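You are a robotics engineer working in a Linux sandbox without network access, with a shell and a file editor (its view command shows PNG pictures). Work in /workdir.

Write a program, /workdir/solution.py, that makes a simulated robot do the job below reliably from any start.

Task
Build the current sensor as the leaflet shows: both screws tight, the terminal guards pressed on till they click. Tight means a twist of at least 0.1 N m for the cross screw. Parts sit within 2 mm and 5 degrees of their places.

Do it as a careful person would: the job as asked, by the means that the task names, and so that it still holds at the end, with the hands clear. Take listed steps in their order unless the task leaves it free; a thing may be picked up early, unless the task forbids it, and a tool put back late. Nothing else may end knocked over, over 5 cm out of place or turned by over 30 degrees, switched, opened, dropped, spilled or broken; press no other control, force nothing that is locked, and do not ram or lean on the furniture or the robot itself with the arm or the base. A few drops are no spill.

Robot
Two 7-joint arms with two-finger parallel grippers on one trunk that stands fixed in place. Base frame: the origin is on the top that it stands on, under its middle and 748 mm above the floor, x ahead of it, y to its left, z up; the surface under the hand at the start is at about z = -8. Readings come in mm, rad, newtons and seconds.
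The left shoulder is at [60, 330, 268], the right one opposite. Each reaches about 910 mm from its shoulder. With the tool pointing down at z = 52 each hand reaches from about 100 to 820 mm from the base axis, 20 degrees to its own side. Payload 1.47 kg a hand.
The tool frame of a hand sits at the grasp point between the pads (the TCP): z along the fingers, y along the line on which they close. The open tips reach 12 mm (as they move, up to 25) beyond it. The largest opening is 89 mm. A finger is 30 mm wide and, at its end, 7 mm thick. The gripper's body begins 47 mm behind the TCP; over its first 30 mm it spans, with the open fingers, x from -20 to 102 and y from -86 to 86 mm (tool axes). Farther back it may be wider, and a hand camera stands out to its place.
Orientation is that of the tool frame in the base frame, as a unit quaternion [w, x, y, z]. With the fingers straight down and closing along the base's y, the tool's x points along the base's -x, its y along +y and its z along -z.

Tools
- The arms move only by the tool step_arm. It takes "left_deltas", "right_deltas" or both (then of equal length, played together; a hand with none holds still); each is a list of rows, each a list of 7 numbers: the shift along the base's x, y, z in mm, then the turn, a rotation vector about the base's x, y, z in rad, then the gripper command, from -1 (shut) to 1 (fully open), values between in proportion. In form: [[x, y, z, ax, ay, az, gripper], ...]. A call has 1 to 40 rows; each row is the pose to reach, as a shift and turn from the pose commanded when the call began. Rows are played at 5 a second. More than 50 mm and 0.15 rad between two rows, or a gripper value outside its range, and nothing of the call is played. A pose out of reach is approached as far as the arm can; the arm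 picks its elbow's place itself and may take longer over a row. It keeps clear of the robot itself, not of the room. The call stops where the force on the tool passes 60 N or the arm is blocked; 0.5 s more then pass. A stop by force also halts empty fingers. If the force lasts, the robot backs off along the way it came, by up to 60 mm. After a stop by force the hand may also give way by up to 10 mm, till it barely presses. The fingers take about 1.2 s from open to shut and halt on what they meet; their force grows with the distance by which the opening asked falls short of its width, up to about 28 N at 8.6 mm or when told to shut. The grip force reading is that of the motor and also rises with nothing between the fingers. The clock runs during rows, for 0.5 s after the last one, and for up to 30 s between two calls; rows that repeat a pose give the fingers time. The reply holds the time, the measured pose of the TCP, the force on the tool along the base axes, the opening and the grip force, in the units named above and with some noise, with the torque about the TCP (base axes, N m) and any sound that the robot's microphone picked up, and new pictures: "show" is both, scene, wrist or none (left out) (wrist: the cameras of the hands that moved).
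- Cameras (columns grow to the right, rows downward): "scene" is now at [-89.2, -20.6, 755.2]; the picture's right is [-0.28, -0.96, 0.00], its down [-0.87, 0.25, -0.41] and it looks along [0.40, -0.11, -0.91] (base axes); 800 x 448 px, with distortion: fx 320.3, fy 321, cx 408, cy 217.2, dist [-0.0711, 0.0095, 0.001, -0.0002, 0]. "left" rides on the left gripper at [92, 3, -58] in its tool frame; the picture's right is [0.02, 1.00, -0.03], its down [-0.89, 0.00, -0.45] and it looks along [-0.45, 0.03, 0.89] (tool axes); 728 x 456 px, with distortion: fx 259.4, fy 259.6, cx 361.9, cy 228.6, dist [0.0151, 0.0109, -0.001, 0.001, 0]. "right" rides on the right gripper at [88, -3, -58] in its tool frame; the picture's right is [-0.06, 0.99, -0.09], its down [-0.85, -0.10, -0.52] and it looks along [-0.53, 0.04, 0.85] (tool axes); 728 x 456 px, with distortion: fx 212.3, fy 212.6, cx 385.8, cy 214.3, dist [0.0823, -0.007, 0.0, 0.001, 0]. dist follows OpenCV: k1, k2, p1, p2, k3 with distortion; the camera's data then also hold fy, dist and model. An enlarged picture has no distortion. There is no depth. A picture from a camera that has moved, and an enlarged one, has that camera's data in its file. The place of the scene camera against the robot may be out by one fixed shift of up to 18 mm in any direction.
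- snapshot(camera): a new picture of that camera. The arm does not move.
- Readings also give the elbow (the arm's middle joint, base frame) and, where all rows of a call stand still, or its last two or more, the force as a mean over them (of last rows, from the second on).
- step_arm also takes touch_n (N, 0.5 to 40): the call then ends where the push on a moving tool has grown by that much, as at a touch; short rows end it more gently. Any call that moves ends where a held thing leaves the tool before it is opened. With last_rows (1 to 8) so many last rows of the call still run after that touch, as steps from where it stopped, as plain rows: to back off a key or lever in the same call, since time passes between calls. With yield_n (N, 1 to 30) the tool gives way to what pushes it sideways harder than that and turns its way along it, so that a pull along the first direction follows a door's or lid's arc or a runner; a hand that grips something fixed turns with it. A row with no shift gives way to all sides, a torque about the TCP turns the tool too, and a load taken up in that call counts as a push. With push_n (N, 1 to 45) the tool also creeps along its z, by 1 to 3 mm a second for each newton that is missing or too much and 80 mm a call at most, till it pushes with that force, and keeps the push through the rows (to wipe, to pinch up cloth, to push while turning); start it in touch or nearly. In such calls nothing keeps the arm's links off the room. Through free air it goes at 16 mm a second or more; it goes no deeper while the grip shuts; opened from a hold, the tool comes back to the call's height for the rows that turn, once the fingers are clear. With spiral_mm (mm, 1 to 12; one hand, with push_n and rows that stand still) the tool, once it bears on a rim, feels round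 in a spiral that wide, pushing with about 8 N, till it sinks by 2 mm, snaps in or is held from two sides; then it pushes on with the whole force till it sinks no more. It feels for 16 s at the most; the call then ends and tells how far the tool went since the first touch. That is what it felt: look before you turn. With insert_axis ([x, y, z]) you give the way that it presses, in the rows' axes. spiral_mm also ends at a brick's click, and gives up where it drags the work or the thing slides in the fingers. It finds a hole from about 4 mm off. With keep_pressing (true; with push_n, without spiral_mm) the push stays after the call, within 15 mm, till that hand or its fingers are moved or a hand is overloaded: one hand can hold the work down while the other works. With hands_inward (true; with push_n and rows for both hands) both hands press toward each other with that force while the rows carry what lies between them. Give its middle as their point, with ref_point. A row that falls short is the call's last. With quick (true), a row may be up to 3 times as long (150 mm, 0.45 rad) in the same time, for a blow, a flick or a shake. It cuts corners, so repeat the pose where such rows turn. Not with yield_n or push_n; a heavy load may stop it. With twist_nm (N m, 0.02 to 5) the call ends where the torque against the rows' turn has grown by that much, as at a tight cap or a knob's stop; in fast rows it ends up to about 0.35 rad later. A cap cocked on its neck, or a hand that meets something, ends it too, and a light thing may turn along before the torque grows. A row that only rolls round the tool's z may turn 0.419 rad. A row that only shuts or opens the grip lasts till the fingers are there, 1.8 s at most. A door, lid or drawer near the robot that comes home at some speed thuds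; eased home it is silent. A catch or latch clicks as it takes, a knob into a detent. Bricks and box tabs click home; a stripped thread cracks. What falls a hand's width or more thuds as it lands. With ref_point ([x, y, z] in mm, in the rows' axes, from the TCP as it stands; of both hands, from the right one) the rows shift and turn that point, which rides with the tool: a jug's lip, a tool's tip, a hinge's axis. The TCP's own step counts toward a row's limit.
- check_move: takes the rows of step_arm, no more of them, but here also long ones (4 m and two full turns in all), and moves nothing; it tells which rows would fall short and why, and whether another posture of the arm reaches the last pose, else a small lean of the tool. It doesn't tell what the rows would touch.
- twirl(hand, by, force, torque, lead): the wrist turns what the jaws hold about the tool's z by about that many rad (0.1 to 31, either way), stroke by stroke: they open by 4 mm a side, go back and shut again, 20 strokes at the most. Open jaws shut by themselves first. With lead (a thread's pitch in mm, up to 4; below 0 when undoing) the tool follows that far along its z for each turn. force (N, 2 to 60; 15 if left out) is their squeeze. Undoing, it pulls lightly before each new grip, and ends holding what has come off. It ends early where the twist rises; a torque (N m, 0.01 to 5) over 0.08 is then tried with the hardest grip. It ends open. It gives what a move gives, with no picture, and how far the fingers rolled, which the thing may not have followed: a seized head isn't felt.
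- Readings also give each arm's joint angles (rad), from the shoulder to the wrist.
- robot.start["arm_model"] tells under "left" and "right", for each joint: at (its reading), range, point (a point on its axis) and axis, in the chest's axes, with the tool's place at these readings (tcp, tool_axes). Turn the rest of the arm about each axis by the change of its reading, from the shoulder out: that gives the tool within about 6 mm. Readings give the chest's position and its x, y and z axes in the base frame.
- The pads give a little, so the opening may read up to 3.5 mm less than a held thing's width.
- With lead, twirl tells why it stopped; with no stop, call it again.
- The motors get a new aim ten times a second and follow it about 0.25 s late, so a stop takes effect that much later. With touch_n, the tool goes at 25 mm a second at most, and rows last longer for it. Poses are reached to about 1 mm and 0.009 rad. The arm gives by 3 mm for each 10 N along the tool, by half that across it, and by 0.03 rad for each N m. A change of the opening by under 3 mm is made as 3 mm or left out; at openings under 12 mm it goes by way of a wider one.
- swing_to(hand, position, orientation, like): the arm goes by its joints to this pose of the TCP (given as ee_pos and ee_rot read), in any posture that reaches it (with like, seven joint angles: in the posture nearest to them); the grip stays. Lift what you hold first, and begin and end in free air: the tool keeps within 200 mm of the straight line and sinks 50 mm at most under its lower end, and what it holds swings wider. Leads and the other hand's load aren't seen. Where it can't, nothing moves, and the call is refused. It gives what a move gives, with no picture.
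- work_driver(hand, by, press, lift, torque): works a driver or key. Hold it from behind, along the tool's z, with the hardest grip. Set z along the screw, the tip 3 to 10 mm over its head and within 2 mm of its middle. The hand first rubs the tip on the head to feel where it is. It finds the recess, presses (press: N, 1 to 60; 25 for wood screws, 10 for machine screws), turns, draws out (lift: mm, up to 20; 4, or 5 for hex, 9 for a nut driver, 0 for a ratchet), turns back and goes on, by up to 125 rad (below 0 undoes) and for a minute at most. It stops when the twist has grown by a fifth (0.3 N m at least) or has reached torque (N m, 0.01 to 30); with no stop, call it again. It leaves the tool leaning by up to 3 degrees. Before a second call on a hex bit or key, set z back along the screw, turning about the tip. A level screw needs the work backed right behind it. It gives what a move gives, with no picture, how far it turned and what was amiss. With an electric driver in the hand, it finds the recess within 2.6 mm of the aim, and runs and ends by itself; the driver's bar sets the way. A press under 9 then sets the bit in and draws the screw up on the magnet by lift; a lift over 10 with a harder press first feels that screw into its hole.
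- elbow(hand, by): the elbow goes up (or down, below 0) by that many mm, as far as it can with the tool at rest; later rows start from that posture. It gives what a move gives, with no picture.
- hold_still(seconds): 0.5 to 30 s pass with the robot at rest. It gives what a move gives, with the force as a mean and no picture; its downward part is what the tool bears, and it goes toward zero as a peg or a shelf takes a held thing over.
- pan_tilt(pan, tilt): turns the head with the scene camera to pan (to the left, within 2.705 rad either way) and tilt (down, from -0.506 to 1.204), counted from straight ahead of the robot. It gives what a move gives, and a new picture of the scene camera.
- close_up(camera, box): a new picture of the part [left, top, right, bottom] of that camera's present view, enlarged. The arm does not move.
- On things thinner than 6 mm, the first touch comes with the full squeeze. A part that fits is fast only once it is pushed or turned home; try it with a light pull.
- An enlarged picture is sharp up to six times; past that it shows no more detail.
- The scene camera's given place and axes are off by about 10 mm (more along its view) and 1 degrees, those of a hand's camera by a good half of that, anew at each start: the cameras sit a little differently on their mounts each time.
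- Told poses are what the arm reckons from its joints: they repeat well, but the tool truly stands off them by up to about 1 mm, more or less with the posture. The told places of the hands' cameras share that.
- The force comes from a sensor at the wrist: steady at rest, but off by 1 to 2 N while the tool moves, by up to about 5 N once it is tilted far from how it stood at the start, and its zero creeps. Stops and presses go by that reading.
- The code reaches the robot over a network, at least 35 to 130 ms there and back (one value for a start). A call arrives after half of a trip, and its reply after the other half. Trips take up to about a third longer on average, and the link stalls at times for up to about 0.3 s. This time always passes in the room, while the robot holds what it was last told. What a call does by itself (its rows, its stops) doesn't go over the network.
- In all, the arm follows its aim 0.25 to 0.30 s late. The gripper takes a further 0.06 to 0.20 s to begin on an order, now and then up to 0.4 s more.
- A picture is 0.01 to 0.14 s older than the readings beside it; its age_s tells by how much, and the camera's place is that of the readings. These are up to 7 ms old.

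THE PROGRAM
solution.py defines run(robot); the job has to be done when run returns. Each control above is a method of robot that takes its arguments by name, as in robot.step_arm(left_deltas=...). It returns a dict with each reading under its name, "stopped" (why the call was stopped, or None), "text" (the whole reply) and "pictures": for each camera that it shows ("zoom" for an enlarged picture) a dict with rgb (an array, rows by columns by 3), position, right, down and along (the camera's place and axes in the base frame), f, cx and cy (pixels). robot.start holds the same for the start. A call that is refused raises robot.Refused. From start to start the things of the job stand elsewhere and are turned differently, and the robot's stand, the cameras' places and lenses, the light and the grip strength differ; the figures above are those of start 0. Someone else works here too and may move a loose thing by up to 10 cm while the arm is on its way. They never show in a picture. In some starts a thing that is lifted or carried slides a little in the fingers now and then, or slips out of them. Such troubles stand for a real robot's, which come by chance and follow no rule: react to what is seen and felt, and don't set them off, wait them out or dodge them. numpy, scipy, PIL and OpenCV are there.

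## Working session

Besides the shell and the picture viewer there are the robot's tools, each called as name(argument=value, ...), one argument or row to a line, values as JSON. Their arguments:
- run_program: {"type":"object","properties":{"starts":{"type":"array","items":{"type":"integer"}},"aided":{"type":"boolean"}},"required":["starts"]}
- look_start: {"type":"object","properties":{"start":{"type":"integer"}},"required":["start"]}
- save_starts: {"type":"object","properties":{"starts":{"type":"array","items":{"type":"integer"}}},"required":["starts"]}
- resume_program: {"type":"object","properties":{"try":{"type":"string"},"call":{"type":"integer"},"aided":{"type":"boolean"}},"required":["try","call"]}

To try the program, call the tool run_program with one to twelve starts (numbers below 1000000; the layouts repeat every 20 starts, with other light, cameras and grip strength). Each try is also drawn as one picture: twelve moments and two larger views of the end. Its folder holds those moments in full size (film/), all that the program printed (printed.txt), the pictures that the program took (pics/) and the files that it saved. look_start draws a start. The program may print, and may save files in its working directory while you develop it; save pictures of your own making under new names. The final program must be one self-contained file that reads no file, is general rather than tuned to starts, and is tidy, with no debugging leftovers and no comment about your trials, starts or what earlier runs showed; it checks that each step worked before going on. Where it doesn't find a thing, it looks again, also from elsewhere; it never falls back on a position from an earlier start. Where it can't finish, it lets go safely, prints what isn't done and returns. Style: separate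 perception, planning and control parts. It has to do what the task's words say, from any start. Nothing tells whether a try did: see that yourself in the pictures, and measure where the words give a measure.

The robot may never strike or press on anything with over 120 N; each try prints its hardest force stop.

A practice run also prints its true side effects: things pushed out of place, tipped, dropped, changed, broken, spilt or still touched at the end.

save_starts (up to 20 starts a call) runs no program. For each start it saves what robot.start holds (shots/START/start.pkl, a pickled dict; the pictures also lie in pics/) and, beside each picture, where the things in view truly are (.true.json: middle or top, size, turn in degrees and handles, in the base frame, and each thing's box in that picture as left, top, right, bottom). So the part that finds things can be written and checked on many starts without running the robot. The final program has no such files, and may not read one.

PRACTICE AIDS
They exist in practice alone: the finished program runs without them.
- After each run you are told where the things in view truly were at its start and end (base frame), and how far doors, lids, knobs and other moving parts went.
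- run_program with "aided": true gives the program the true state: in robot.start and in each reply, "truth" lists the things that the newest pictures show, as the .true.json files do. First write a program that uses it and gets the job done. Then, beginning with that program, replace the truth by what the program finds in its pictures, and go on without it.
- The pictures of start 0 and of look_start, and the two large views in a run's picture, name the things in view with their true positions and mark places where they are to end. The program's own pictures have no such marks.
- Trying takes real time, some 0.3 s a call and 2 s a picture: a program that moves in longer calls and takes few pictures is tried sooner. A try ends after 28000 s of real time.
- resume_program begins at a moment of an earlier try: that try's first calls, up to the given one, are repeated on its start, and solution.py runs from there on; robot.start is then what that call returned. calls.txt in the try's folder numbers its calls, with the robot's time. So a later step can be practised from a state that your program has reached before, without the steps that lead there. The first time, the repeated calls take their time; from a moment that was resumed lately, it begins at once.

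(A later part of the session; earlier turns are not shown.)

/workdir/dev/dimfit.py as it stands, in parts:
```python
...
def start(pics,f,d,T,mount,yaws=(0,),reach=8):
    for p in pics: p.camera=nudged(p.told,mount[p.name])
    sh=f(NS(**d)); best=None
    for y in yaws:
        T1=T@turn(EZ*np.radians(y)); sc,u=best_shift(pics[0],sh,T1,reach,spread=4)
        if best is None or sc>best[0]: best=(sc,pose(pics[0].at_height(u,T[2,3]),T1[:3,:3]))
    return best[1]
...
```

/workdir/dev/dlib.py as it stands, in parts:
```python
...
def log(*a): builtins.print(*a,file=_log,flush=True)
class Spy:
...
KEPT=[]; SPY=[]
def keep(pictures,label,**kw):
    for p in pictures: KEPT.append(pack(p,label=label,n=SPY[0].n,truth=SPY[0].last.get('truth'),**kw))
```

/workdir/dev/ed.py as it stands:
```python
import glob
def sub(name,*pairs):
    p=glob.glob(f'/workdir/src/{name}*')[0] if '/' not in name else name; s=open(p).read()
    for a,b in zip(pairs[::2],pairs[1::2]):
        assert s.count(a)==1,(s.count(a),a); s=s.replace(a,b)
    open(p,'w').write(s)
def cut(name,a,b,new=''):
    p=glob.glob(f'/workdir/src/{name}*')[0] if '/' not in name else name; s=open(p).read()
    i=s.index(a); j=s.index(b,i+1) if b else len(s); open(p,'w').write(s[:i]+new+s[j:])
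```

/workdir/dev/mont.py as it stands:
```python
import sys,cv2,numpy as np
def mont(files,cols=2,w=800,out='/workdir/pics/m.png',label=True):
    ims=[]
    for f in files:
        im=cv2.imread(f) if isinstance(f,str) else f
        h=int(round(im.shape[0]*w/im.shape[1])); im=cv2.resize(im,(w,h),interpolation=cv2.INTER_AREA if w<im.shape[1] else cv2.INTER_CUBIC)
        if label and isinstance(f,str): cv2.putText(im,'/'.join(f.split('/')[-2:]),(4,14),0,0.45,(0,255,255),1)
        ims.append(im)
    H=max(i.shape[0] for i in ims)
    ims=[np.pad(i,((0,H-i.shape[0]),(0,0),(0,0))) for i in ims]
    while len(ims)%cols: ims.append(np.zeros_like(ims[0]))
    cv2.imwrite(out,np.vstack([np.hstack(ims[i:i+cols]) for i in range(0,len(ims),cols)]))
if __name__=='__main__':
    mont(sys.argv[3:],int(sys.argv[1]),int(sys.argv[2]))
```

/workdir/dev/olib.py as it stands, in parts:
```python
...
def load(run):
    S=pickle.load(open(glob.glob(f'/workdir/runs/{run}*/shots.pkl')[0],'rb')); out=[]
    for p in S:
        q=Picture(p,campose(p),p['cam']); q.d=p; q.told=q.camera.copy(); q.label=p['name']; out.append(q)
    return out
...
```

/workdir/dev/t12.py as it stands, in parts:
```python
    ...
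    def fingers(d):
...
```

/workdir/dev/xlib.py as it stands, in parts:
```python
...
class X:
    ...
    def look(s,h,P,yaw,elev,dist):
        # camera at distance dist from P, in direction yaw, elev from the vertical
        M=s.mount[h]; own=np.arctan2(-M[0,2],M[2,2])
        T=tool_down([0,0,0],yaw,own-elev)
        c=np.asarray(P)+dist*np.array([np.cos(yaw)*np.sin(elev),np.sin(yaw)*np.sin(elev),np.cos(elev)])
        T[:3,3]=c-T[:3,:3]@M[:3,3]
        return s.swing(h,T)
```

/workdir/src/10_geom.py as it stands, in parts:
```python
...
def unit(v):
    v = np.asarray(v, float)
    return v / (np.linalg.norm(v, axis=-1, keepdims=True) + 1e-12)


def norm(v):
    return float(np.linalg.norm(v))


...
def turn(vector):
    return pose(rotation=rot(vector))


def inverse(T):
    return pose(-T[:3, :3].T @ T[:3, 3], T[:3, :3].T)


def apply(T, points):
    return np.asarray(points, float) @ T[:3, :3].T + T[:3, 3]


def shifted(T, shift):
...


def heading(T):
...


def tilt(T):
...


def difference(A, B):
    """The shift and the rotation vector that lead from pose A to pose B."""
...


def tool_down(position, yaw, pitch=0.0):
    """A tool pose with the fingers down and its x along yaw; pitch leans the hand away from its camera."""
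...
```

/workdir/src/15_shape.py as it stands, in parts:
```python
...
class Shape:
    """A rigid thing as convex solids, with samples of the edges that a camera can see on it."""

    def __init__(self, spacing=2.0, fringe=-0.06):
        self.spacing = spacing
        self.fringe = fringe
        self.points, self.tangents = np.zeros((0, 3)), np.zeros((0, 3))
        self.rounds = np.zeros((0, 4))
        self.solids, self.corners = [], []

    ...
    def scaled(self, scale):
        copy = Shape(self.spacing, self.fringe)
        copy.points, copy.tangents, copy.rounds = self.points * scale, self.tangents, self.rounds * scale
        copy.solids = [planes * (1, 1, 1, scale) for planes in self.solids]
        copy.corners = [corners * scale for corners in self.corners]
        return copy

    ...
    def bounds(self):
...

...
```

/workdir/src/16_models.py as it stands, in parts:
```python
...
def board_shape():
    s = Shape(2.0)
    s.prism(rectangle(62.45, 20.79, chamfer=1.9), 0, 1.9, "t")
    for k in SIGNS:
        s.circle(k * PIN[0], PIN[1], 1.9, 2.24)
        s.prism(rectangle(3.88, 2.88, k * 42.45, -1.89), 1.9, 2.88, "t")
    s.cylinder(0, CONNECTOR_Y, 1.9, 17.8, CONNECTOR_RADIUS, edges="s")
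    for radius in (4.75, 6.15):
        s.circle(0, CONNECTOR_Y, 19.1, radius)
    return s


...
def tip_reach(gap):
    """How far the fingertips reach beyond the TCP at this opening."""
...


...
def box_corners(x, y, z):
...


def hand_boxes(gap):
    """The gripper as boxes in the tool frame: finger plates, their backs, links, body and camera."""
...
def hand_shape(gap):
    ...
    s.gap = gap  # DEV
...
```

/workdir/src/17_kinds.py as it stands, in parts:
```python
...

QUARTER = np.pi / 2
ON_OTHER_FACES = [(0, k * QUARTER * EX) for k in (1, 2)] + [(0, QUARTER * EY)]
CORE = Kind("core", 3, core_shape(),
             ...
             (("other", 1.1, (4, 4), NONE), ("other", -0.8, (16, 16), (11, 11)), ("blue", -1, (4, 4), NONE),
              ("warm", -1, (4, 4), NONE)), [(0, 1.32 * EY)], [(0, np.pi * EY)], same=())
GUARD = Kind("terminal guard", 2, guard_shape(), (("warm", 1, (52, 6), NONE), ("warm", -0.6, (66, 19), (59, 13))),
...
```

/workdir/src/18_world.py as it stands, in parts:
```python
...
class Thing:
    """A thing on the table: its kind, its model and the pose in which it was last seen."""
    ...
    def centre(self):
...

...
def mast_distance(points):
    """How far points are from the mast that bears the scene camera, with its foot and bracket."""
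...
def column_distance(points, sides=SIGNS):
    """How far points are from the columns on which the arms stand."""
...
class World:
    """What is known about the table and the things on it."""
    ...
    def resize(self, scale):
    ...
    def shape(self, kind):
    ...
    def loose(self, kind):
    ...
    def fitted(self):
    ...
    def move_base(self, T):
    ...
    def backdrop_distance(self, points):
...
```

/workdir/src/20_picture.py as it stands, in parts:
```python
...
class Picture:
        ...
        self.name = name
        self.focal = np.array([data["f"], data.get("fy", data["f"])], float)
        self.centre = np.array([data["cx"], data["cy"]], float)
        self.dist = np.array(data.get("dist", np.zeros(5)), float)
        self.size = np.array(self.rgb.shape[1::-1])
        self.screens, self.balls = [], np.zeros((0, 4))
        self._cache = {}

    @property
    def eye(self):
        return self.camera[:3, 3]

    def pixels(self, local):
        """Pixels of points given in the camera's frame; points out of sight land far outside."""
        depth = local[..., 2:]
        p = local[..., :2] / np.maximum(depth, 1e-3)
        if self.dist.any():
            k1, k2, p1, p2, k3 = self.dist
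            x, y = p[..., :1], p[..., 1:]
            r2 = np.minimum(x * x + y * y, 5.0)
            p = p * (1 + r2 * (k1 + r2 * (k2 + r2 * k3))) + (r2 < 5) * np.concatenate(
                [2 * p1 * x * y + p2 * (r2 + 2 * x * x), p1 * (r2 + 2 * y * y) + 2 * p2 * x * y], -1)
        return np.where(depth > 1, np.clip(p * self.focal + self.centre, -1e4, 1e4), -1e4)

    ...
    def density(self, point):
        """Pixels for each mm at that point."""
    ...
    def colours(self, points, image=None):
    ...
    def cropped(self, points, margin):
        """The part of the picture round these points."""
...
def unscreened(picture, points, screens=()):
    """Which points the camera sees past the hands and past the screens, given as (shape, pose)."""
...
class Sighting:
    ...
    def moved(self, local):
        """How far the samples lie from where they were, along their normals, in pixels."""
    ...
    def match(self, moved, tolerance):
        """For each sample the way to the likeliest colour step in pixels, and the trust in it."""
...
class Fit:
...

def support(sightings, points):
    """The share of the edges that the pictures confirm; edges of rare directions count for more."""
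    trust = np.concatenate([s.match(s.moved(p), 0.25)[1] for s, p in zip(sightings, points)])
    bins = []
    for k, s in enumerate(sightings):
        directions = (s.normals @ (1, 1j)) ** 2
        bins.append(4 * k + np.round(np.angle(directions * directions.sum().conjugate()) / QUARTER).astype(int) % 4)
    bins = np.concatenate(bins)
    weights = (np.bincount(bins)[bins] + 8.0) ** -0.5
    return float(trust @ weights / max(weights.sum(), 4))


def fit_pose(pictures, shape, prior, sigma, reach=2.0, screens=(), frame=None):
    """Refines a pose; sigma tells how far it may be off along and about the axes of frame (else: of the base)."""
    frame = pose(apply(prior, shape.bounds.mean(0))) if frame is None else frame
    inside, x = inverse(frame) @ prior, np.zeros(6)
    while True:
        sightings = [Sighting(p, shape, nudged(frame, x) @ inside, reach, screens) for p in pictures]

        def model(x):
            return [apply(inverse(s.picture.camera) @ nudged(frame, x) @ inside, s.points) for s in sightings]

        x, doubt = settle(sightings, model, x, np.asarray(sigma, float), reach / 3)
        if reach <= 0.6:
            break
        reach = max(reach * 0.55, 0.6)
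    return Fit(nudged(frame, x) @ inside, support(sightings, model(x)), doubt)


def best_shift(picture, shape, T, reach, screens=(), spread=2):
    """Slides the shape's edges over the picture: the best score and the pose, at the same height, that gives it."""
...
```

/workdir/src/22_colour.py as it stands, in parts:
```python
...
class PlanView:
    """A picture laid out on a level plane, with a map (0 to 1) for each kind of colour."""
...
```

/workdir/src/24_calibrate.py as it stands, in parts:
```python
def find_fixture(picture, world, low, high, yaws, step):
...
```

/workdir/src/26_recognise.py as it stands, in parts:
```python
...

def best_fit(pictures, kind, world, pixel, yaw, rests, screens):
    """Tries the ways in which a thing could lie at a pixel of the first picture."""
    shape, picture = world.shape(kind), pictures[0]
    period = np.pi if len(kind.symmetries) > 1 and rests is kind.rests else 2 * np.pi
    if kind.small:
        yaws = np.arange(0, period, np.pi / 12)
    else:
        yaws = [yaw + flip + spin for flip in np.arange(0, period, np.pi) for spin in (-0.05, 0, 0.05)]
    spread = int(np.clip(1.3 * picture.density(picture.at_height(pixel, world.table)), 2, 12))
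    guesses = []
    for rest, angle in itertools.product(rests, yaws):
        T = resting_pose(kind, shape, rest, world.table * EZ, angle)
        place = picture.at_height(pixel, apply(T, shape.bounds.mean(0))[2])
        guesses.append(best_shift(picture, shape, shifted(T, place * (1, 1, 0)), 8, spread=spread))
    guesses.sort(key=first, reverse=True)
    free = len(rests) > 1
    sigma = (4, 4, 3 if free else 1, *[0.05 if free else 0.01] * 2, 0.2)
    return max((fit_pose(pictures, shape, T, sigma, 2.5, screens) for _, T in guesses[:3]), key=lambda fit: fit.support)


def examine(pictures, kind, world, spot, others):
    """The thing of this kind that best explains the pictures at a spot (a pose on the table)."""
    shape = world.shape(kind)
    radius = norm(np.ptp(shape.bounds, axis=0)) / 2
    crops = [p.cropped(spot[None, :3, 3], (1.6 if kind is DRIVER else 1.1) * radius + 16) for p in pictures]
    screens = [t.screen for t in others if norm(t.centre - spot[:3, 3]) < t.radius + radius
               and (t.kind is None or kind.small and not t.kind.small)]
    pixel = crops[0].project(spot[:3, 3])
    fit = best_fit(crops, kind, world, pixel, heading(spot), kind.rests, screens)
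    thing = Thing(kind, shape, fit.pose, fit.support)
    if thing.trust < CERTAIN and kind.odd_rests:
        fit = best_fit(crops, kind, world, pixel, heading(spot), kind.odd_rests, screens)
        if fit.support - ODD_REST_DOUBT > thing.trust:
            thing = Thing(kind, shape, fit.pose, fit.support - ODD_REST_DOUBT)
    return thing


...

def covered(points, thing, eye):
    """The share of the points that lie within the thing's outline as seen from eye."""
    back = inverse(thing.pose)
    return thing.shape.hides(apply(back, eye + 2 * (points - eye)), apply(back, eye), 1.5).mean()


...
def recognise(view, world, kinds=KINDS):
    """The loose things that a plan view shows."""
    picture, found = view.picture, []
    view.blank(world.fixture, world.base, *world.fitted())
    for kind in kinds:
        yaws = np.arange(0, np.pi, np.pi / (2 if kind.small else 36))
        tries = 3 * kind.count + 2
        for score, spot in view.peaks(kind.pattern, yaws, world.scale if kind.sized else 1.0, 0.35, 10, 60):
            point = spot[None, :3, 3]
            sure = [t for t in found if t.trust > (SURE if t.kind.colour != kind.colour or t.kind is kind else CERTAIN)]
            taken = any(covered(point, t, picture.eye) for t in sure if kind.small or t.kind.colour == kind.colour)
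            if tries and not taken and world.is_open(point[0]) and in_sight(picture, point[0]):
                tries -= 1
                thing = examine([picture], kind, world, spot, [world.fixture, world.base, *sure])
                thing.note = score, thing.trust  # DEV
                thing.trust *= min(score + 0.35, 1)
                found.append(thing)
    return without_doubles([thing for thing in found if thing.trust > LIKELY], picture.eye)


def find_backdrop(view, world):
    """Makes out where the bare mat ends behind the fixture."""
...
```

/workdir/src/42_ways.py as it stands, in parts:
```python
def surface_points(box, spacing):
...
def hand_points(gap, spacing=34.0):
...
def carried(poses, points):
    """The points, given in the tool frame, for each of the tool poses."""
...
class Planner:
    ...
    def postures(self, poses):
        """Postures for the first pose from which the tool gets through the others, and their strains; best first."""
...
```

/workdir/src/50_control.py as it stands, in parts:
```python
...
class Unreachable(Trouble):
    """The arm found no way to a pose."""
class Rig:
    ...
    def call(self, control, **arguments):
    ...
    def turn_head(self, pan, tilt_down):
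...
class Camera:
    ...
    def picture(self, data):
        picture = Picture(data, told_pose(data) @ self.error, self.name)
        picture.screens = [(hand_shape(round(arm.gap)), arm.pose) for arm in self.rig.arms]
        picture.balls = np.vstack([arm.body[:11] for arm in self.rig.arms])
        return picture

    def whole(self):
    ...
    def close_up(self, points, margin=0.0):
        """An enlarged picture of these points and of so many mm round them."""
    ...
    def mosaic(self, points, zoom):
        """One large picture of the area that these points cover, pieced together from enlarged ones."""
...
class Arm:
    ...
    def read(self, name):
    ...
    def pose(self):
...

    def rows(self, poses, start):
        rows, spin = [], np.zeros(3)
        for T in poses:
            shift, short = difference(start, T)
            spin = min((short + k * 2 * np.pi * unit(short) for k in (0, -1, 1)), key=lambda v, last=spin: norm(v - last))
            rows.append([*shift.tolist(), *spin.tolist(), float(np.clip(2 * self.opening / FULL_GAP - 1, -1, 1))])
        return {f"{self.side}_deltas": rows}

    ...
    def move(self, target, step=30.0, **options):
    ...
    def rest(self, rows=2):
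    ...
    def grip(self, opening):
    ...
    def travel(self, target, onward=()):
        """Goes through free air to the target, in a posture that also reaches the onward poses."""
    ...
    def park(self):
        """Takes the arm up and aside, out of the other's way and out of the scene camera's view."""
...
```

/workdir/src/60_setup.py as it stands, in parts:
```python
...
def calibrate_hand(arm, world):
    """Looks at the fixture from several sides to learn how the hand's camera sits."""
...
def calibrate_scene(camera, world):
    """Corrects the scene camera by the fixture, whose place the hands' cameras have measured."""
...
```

View /workdir/pics/m.png

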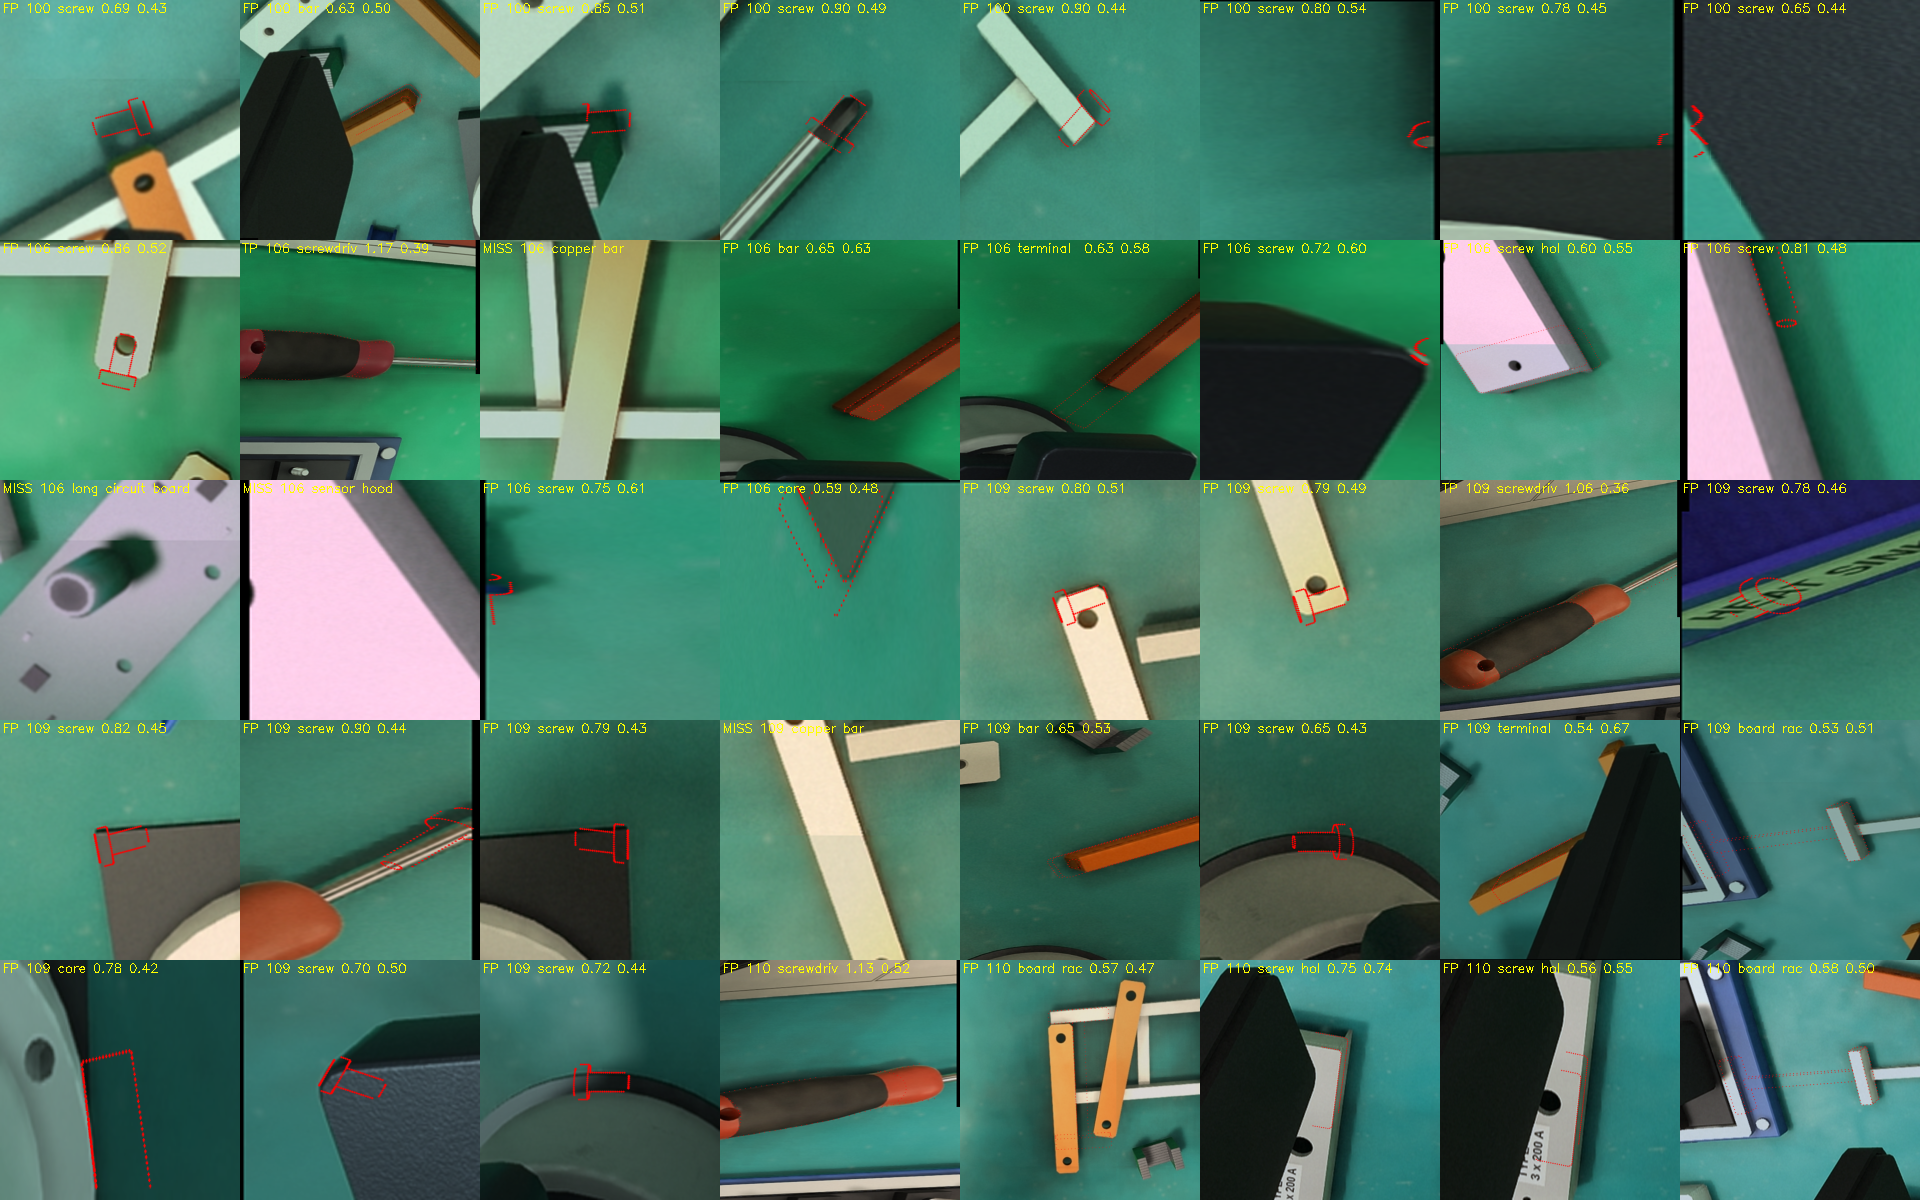

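```bash
cd /workdir/dev && cat > e1.py <<'E'
from ed import *
sub('15','''spacing=2.0, fringe=-0.06):
        self.spacing = spacing
        self.fringe = fringe
''','''spacing=2.0, fringe=-0.06, roughness=0.25):
        self.spacing, self.fringe, self.roughness = spacing, fringe, roughness
''','Shape(self.spacing, self.fringe)','Shape(self.spacing, self.fringe, self.roughness)')
sub('16','''    s = Shape(2.0)
    profile''','''    s = Shape(2.0, roughness=1.0)
    profile''')
sub('20','def support(sightings, points):','def support(sightings, points, tolerance):','s.match(s.moved(p), 0.25)','s.match(s.moved(p), tolerance)','support(sightings, model(x))','support(sightings, model(x), shape.roughness)')
sub('26','''def best_fit(pictures, kind, world, pixel, yaw, rests, screens):''','''def best_fit(pictures, kind, world, pixel, yaw, rests, screens, reach):''',
 'place * (1, 1, 0)), 8, spread=spread','place * (1, 1, 0)), reach, spread=spread','def examine(pictures, kind, world, spot, others):','def examine(pictures, kind, world, spot, others, reach=8):',
 'radius + 16)','radius + reach + 8)','kind.rests, screens)','kind.rests, screens, reach)','kind.odd_rests, screens)','kind.odd_rests, screens, reach)',
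 '''                thing.trust *= min(score + 0.35, 1)
''','''                thing.trust *= min(score + 0.35, 1) * min(share_in_view(picture, thing) + 0.2, 1)
''','''def covered(''','''def share_in_view(picture, thing):
    points = apply(thing.pose, thing.shape.points[::3])
    return np.mean(unscreened(picture, points) & picture.colours(points).any(1))


def covered(''')
sub('50','''        picture.screens = [(hand_shape(round(arm.gap)), arm.pose) for arm in self.rig.arms]
        picture.balls = np.vstack([arm.body[:11] for arm in self.rig.arms])
''','''        picture.screens = [(hand_shape(round(self.arm.gap)), self.arm.pose)] if self.arm else []
        picture.balls = np.vstack([arm.body[:9 if arm is self.arm else None] for arm in self.rig.arms])
''')
E
python3 e1.py; cd ../src
cat > 28_track.py <<'E'
def screens_round(world, thing):
    return [t.screen for t in world.near(thing.centre, thing.radius + 25, [thing])]


def find_again(picture, thing, world, reach):
    """Looks for a resting thing within reach of its last pose, turned as it was."""
    crop = picture.cropped(apply(thing.pose, thing.shape.box), reach + 6)
    spread = int(np.clip(1.3 * crop.density(thing.centre), 2, 12))
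    _, T = best_shift(crop, thing.shape, thing.pose, reach, spread=spread)
    lean = 0.04 if tilt(thing.pose) > 0.03 or len(thing.kind.rests) > 1 else 0.005
    return fit_pose([crop], thing.shape, T, (4, 4, 50 * lean, lean, lean, 0.1), 2.5)


def settle_on_table(pictures, thing, world):
    """The exact pose of a resting thing; it counts as lying flat on the table unless the pictures tell otherwise."""
    screens = screens_round(world, thing)
    fits = [fit_pose(pictures, thing.shape, thing.pose, (3, 3, 3, 0.08, 0.08, 0.1), 1.5, screens)]
    T = levelled(thing.kind, thing.shape, fits[0].pose, world.table)
    shift, spin = difference(fits[0].pose, T)
    if norm(shift) < 2.5 and norm(spin) * thing.radius < 2.5:
        fits.append(fit_pose(pictures, thing.shape, T, (3, 3, 0.3, 0, 0, 0.1), 1.1, screens))
    log('settle', [(round(f.support, 2), f.pose[:3, 3] - world.table * EZ, np.degrees([tilt(f.pose), heading(f.pose)])) for f in fits])  # DEV
    return fits[-1] if fits[-1].support > fits[0].support - 0.05 else fits[0]


def levelled(kind, shape, T, table):
    """The nearest pose in which the thing lies flat on the table."""
    ups = [*np.eye(3), *-np.eye(3)]
    if kind is SCREW:
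        ups = [-EZ, np.cos(SCREW_LEAN) * EZ + np.sin(SCREW_LEAN) * unit(T[2, :3] * (1, 1, 0))]
    up = T[:3, :3] @ max(ups, key=lambda v: v @ T[2, :3])
    middle = pose(apply(T, shape.bounds.mean(0)))
    T = middle @ turn(unit(np.cross(up, EZ)) * np.arccos(min(up[2], 1))) @ inverse(middle) @ T
    return shifted(T, EZ * (table - apply(T, np.vstack(shape.corners))[:, 2].min()))


def find_in_hand(picture, thing, tool):
    """The pose of a thing between the pads, where it can slide and swivel."""
    frame = tool @ pose((0, 0, 20))
    spin = 0.1 if thing.kind in (BOARD, SCREW) else 0.01
    return fit_pose([picture], thing.shape, thing.pose, (1, 1, 1, 0.01, 0.05, spin), 2.0, frame=frame)


def find_base_again(picture, world):
    """The pose of the base, which has some play in the fixture."""
    base, screens = world.base, screens_round(world, world.base)
    fits = [fit_pose([picture], base.shape, base.pose, (2, 2, 1, 0.002, 0.002, 0.02), 1.5, screens)]
    if fits[0].support < 0.5:
        spread = int(np.clip(picture.density(base.centre), 2, 12))
        guesses = [best_shift(picture, base.shape, base.pose @ turn(spin * EZ), 10, screens, spread)
                   for spin in np.linspace(-0.07, 0.07, 9)]
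        fits.append(fit_pose([picture], base.shape, max(guesses, key=first)[1], (2, 2, 1, 0.002, 0.002, 0.02), 1.5, screens))
    return max(fits, key=lambda fit: fit.support)
E
cat > 44_grasps.py <<'E'
# ----------------------------------------------------------------------------------------------
# Planning: where the parts go and how they are held
# ----------------------------------------------------------------------------------------------

class Stage:
    """One step of the leaflet: the seats in the base, and how far over its seat a part first meets a guide."""

    def __init__(self, kind, places, entry, yaw=0.0):
        self.kind, self.places, self.entry, self.yaw = kind, np.array(places, float), entry, yaw

    def seats(self, scale):
        return [pose(place * scale, rot(self.yaw * EZ)) for place in self.places]


PHASES = (0, -PITCH, PITCH)
BAR_TOP, HOOD_TOP = PEDESTAL_Z + BAR_THICKNESS, TOWER_Z + HOOD_WALL
STAGES = (Stage(CORE, [(x, 0, FLOOR_Z) for x in PHASES], 4.5),
          Stage(BAR, [(x, 0, PEDESTAL_Z) for x in PHASES], 16.0, QUARTER),
          Stage(BLOCK, [(x, 0, BAR_TOP) for x in PHASES], 12.5),
          Stage(BOARD, [(0, 0, LEDGE_Z)], 6.0),
          Stage(HOOD, [(0, 0, HOOD_TOP - HOOD_HEIGHT)], 19.0),
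          Stage(SCREW, [(k * SCREW_X, 0, HOOD_TOP) for k in SIGNS], SHANK),
          Stage(GUARD, [(0, k * STUD_Y, BAR_TOP) for k in SIGNS], 9.0))


class Hold:
    """A way to hold a thing: the tool's pose in the thing's frame and the width between the pads."""

    def __init__(self, tips, yaw, width, cost=0.0, pitch=0.0):
        self.tool = tool_down(tips, yaw, pitch) @ pose((0, 0, -tip_reach(width)))
        self.width, self.cost = width, cost


def fitting_holds(thing, scale):
    """The holds in which a part can be put into the base."""
    width, both_ways = np.ptp(thing.shape.bounds[:, 1]), (0, np.pi)
    if thing.kind is CORE:
        return [Hold((0, 0, z), yaw, width, cost) for z, cost in ((11, 0), (15.5, 1)) for yaw in both_ways]
    if thing.kind is BAR:
        return [Hold((-x * scale * np.cos(yaw), 0, z), yaw, width, 0.1 * abs(x - 34) + z)
                for x in (27, 34, 42, 50) for z in (-1, 0.4) for yaw in both_ways]
    if thing.kind is BLOCK:
        return [Hold((0, 0, z), yaw, width, cost) for z, cost in ((3, 0), (7, 1)) for yaw in both_ways]
    if thing.kind is BOARD:
        return [Hold((0, CONNECTOR_Y * scale, 6), yaw, 2 * CONNECTOR_RADIUS * scale, 1 - np.sin(yaw))
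                for yaw in np.arange(8) * np.pi / 4]
    if thing.kind is HOOD:
        return [Hold((x, 0, 11), yaw, width, 0.04 * abs(x)) for x in (0, -20, 20) for yaw in both_ways]
    return [Hold((x, 0, 7), yaw, width, 0.05 * abs(x)) for x in (0, -15, 15) for yaw in both_ways]


@functools.lru_cache(None)
def finger_points(width, opening):
    """Points on the fingers and their links, both at the opening and shut on the width."""
    return np.vstack([surface_points(box, 3.5 if k < 4 else 10) for gap in (width, opening)
                      for k, box in enumerate(hand_boxes(gap)[:6])])


def finger_room(world, tool, width, opening, skip):
    """The least distance of the fingers from the things round them."""
    points = apply(tool, finger_points(round(width), round(opening)))
    points = points[points[:, 2] < world.table + 75]
    return min([t.shape.distance(apply(inverse(t.pose), points)).min(initial=99)
                for t in world.near(tool[:3, 3], 70, skip)], default=99)


def backed(tool, distance):
    return tool @ pose((0, 0, -distance))


def standoff(world, tool, opening):
    """How far back along its fingers the hand can go from this pose without meeting the room."""
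    distances = np.arange(0, 131, 10)
    points = carried([backed(tool, d) for d in distances], hand_points(round(opening), 17.0))
    free = np.min([mast_distance(points), column_distance(points), world.backdrop_distance(points)], (0, 2)) > 6
    body = apply(tool, hand_points(round(opening))[hand_points(round(opening))[:, 2] < -15])
    return distances[np.append(free, False).argmin() - 1] if free[0] and world.distance(body).min() > -25 else 0


class Plan:
    """Which arm takes which thing in which hold, and the pose to which it brings it."""

    def __init__(self, arm, thing, hold, opening, goal, cost):
        self.arm, self.thing, self.hold, self.opening, self.goal, self.cost = arm, thing, hold, opening, goal, cost

    @property
    def tool(self):
        return self.thing.pose @ self.hold.tool


def free_holds(world, thing, holds):
    """Those of the holds for which the hand has room, each with a cost and an opening; best first."""
    found = []
    for hold in holds:
        tool = thing.pose @ hold.tool
        if apply(tool, [(k * 13, j * (hold.width / 2 + 9), tip_reach(hold.width))
                        for k in SIGNS for j in SIGNS])[:, 2].min() < world.table - 0.9:
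            continue
        room, spare = max((min(finger_room(world, tool, hold.width, hold.width + 2 * spare, [thing]), spare), spare)
                          for spare in (2.5, 5))
        distance = standoff(world, tool, hold.width + 2 * spare)
        if room > 0.8 and distance >= 50:
            found.append((hold.cost + 5 / room - 0.01 * distance, hold, hold.width + 2 * spare))
    return sorted(found, key=first)


def arm_cost(planner, tool, distance):
    """How awkward it is for an arm to come to this pose along its fingers."""
    return min(planner.postures([backed(tool, distance), tool])[1], default=np.inf)


def plan_fitting(planners, world, thing, seat):
    """The best plan to take a part and put it on its seat, or None."""
    plans = []
    for cost, hold, opening in free_holds(world, thing, fitting_holds(thing, world.scale)):
        if plans and cost > min(plan.cost for plan in plans):
            break
        goals = [world.base.pose @ seat @ same for same in thing.kind.symmetries[:2]]
        goals = [T for T in goals if finger_room(world, T @ hold.tool, hold.width, hold.width + 3, [thing]) > -1.2]
        for arm, planner in planners.items():
            taking = cost + arm_cost(planner, thing.pose @ hold.tool, 80)
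            plans += [Plan(arm, thing, hold, opening, T, taking + arm_cost(planner, T @ hold.tool, 50))
                      for T in goals if taking < np.inf]
    return min((plan for plan in plans if plan.cost < np.inf), key=lambda plan: plan.cost, default=None)
E
cat > 64_handle.py <<'E'
# ----------------------------------------------------------------------------------------------
# The job: handling the parts
# ----------------------------------------------------------------------------------------------

class Lost(Trouble):
    """A part is not where it was thought to be."""


def look_closely(arm, thing, world):
    """Measures a resting thing and its neighbours with the hand's camera."""
    arm.rest(1)
    wide = arm.camera.close_up(apply(thing.pose, thing.shape.box), 55)
    near = arm.camera.close_up(apply(thing.pose, thing.shape.box), 18)
    keep([wide, near], 'look')  # DEV
    for other in world.near(thing.centre, thing.radius + 45, [thing, world.fixture, world.base, *world.fitted()]):
        if share_in_view(wide, other) > 0.4:
            fit = find_again(wide, other, world, 7)
            log('neighbour', other.kind.name, fit.support, difference(other.pose, fit.pose)[0])  # DEV
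            other.pose = fit.pose if fit.support > 0.45 else other.pose
    spot = pose(thing.centre, rot(heading(thing.pose) * EZ))
    seen = examine([near], thing.kind, world, spot, [t for t in world.things if t is not thing], 13)
    fit = settle_on_table([near], seen, world)
    log('look', thing.kind.name, seen.trust, fit.support, difference(thing.pose, fit.pose)[0])  # DEV
    if fit.support < 0.42:
        raise Lost(f"the {thing.kind.name} is not where it was")
    thing.pose, thing.trust = fit.pose, fit.support
    return near


def creep(arm, target, heights, direction=EZ, touch=5.0):
    """Nears the target in stages, making up for the arm's lag at each; tells whether it met something."""
    return any(arm.move(shifted(target, height * direction), touch_n=touch) for height in heights)


def take(plan, world, replan):
    """Picks a thing up; gives the plan as it stands after a close look."""
    arm, thing = plan.arm, plan.thing
    arm.other.park()
    arm.grip(plan.opening)
    arm.travel(backed(plan.tool, min(standoff(world, plan.tool, plan.opening), 50 + thing.radius)), [plan.tool])
    pictures = [look_closely(arm, thing, world)]
    plan = replan()
    if plan is None:
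        raise Unreachable(f"no room to take the {thing.kind.name}")
    arm.grip(plan.opening)
    arm.travel(backed(plan.tool, 35), [plan.tool])
    arm.rest(1)
    pictures.append(arm.camera.close_up(apply(thing.pose, thing.shape.box), 6))
    keep(pictures[1:], 'near')  # DEV
    check = fit_pose(pictures[1:], *thing.screen, (1, 1, 0.5, 0.01, 0.01, 0.02), 1.5, screens_round(world, thing))
    log('check', check.support, difference(thing.pose, check.pose)[0])  # DEV
    if check.support < 0.35:
        raise Lost(f"the {thing.kind.name} has been moved")
    thing.pose = settle_on_table(pictures, thing, world).pose
    creep(arm, plan.tool, (16, 6, 2, 0), -plan.tool[:3, 2])
    log('at grasp', difference(arm.pose, plan.tool))  # DEV
    if norm(difference(arm.pose, plan.tool)[0]) > 2.5:
        raise Lost(f"the fingers met something above the {thing.kind.name}")
    arm.grip(0)
    if not -4.5 < arm.gap - plan.hold.width < 2:
        arm.grip(plan.opening)
        raise Lost(f"the fingers missed the {thing.kind.name}")
    arm.load, arm.load_pose = thing, inverse(arm.pose) @ thing.pose
    measure_load(arm)
    arm.move(backed(arm.pose, 30), 10)
    return plan


def measure_load(arm):
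    thing = arm.load
    thing.pose = arm.pose @ arm.load_pose
    picture = arm.camera.close_up(apply(thing.pose, thing.shape.box), 6)
    fit = find_in_hand(picture, thing, arm.pose)
    keep([picture], 'held', tool=arm.pose, prior=thing.pose, fit=fit.pose, kind=thing.kind.name)  # DEV
    log('held', round(fit.support, 2), difference(arm.load_pose, inverse(arm.pose) @ fit.pose)[0], 1e3 * difference(arm.load_pose, inverse(arm.pose) @ fit.pose)[1], 'at', (inverse(arm.pose) @ fit.pose)[:3, 3], 'doubt', fit.doubt[:3])  # DEV
    thing.pose, arm.load_pose = fit.pose, inverse(arm.pose) @ fit.pose


def measure_base(arm, world):
    picture = arm.camera.close_up(apply(world.base.pose, world.base.shape.box), 4)
    fit = find_base_again(picture, world)
    keep([picture], 'base', tool=arm.pose, prior=world.base.pose, fit=fit.pose)  # DEV
    log('base', round(fit.support, 2), difference(world.base.pose, fit.pose)[0], 1e3 * difference(world.base.pose, fit.pose)[1])  # DEV
    if fit.support > 0.3:
        world.move_base(pose(fit.pose[:3, 3], rot(heading(fit.pose) * EZ)))


def put_in(plan, stage, world):
    """Lowers the held part onto its seat and lets go."""
    arm, thing = plan.arm, plan.thing
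    seat = inverse(world.base.pose) @ plan.goal

    def target():
        return world.base.pose @ seat @ inverse(arm.load_pose)

    top = max(apply(t.pose, t.shape.box)[:, 2].max() for t in [world.base, *world.fitted()])
    clear = top + 6 - apply(plan.goal, thing.shape.box)[:, 2].min()
    arm.travel(shifted(target(), (clear + 8) * EZ), [target()])
    entry = stage.entry * world.scale
    for heights in ((clear, entry + 6), (entry + 3, entry + 1, entry - 2, -1.5)):
        arm.rest(1)
        measure_load(arm)
        measure_base(arm, world)
        met = creep(arm, target(), heights)
        log('crept', met, difference(arm.pose, target()))  # DEV
    arm.grip(plan.hold.width + 5)
    thing.pose, thing.seat, arm.load = arm.pose @ arm.load_pose, seat, None
    arm.shift((clear + 30) * EZ, 15)
    arm.rest(1)
    measure_base(arm, world)
    picture = arm.camera.close_up(apply(thing.pose, thing.shape.box), 8)
    fit = fit_pose([picture], *thing.screen, (1, 1, 1, 0.02, 0.02, 0.02), 1.5, screens_round(world, thing))
    keep([picture], 'seated', prior=thing.pose, fit=fit.pose, kind=thing.kind.name)  # DEV
    log('seated', round(fit.support, 2), difference(thing.pose, fit.pose))  # DEV
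E
cat > 66_job.py <<'E'
def survey(rig, world):
    for arm in rig.arms:
        arm.park()
    grid = np.array(box_corners(np.arange(-60, 700, 20), np.arange(-640, 641, 20), [0]))
    view = PlanView(rig.scene.mosaic(grid, 4.5), (-80, -660), (700, 660), world.table + 7, 2.0)
    keep([view.picture], 'survey')  # DEV
    world.backdrop = find_backdrop(view, world)
    found = sorted(recognise(view, world), key=lambda t: -t.trust)
    world.things = [world.fixture, world.base, *world.fitted()]
    for kind in KINDS:
        world.things += [t for t in found if t.kind is kind][:kind.count - sum(t.kind is kind for t in world.fitted())]
    log('survey', *[f'\n   {t.kind.name} {t.trust:.2f} {t.centre.round()} {np.degrees(tilt(t.pose)):.0f}' for t in world.things[2:]])  # DEV


def prepare(rig, world):
    rig.turn_head(0.0, 1.15)
    T = find_fixture(rig.scene.whole(), world, (100, -550), (700, 550), np.radians(np.arange(-180, 0, 4)), 3)
    world.fixture.pose = world.base.pose = T
    for arm in sorted(rig.arms, key=lambda a: -abs(a.pose[1, 3])):
        arm.park()
    for arm in rig.arms:
        calibrate_hand(arm, world)
        arm.park()
    calibrate_scene(rig.scene, world)
    survey(rig, world)


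def fit_part(rig, world, stage, seat):
    planners = {arm: arm.lone_planner for arm in rig.arms}
    plans = [plan_fitting(planners, world, thing, seat) for thing in world.loose(stage.kind)]
    log('plans', [p and (p.arm.side, round(p.cost, 1), p.thing.centre.round()) for p in plans])  # DEV
    plan = min(filter(None, plans), key=lambda p: p.cost)
    plan = take(plan, world, lambda: plan_fitting({plan.arm: plan.arm.planner}, world, plan.thing, seat))
    put_in(plan, stage, world)
E
cd ../dev; cat > e1.py <<'E'
from ed import *
sub('17','[(0, 1.32 * EY)]','[(0, SCREW_LEAN * EY)]','QUARTER = np.pi / 2\n','SCREW_LEAN = 1.32\n')
sub('10','first = ','QUARTER = np.pi / 2\nfirst = ')
sub('50','''    def rows(self''','''    @property
    def lone_planner(self):
        """The arm's planner for when the other arm has made room."""
        planner = self.planner
        planner.other = planner.other[:0]
        return planner

    def rows(self''')
E
python3 e1.py
cat >> dlib.py <<'E'
def save_state(rig,world,name):
    kn=lambda t: t.kind.name if t.kind else None
    st=dict(n=SPY[0].n,table=world.table,scale=world.scale,backdrop=world.backdrop.__dict__,things=[(kn(t),{k:v for k,v in t.__dict__.items() if k not in('kind','shape')}) for t in world.things],
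      cams=[(c.told,c.error) for c in (rig.scene,*[a.camera for a in rig.arms])],opening=[a.opening for a in rig.arms],start={k:v for k,v in SPY[0].start.items()})
    pickle.dump(st,open(f'state_{name}.pkl','wb')); log('STATE',name,'call',SPY[0].n)
def load_state(robot,path):
    st=pickle.load(open(path,'rb')); now=robot.start; robot.start=st['start']; robot.n=st['n']; world=World(); rig=Rig(robot,world)
    world.table=st['table']; world.resize(st['scale']); world.backdrop.__dict__.update(st['backdrop'])
    for i,(k,d) in enumerate(st['things']):
        if i>1: kind=next(x for x in KINDS if x.name==k); world.things.append(Thing(kind,world.shape(kind),None))
        world.things[i].__dict__.update(d)
    for c,(t,e) in zip((rig.scene,*[a.camera for a in rig.arms]),st['cams']): c.told,c.error=t,e
    for a,o in zip(rig.arms,st['opening']): a.opening=o
    rig.call('hold_still',seconds=0.5)
    return rig,world
E
cat > ../solution.py <<'E'
exec(open('/workdir/dev/dlib.py').read())
def run(robot):
    robot=Spy(robot); SPY.append(robot); world=World(); rig=Rig(robot,world)
    try:
        prepare(rig,world); save_state(rig,world,'0')
        for i,stage in enumerate(STAGES[:5]):
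            for seat in stage.seats(world.scale):
                log('=====',stage.kind.name,round(time.time()-robot.t0)); fit_part(rig,world,stage,seat)
            save_state(rig,world,str(i+1))
    except Exception: log(traceback.format_exc()); print('FAILED')
    pickle.dump(KEPT,open('kept.pkl','wb')); print('real',time.time()-robot.t0,'cpu',time.process_time())
E
cd ..; python3 -c "exec(open('dev/olib.py').read())"
```

```text
(no output)
```

run_program(
  starts=[109],
  aided=true,
)

```text
start 109: the program ran to its end; ended at 264 s after 263 calls; force stops 0; side effects: none; picture: runs/009_start109/film.png
truly, at the start (base frame, mm): steel core middle [298.0, 234.0, 10.0], turned -73.0 degrees; copper bar middle [309.0, 366.0, 1.0], turned -79.0 degrees; sensing block middle [198.0, 369.0, 6.0], turned 144.0 degrees; steel core middle [428.0, 419.0, 10.0], turned 142.0 degrees; copper bar middle [370.0, 304.0, 13.0], turned -88.0 degrees; sensing block middle [88.0, 122.0, 6.0], turned -179.0 degrees; steel core middle [213.0, -17.0, 10.0], turned 46.0 degrees; copper bar middle [366.0, 263.0, 13.0], turned -79.0 degrees; sensing block middle [9.0, 190.0, 6.0], turned -94.0 degrees; long circuit board middle [209.0, -265.0, 8.0], turned -165.0 degrees; sensor hood middle [469.0, -199.0, 10.0], turned 6.0 degrees; terminal guard middle [172.0, -151.0, 6.0], turned -165.0 degrees; terminal guard middle [141.0, -64.0, 6.0], turned 111.0 degrees; leaflet middle [605.0, 130.0, 136.0], turned -82.0 degrees; cross screwdriver middle [447.0, 68.0, 13.0], turned -58.0 degrees; current sensor base middle [316.0, 65.0, 25.0], turned -86.0 degrees
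truly, at the end (base frame, mm): steel core middle [319.0, 24.0, 24.0], turned -87.0 degrees; copper bar middle [316.0, 67.0, 21.0], turned -87.0 degrees; sensing block middle [198.0, 369.0, 6.0], turned 144.0 degrees; steel core middle [314.0, 107.0, 24.0], turned -86.0 degrees; copper bar middle [370.0, 304.0, 13.0], turned -88.0 degrees; sensing block middle [88.0, 122.0, 6.0], turned -179.0 degrees; steel core middle [317.0, 66.0, 24.0], turned 93.0 degrees; copper bar middle [314.0, 107.0, 21.0], turned -87.0 degrees; sensing block middle [9.0, 190.0, 6.0], turned -94.0 degrees; long circuit board middle [209.0, -265.0, 8.0], turned -165.0 degrees; sensor hood middle [469.0, -199.0, 10.0], turned 6.0 degrees; cross screw middle [221.0, 173.0, 3.0], turned 99.0 degrees; terminal guard middle [172.0, -151.0, 6.0], turned -165.0 degrees; cross screw middle [183.0, 103.0, 3.0], turned -121.0 degrees; terminal guard middle [141.0, -64.0, 6.0], turned 111.0 degrees; current sensor base middle [316.0, 66.0, 25.0], turned -87.0 degrees
FAILED
real 221.94156122207642 cpu 33.714657224
```

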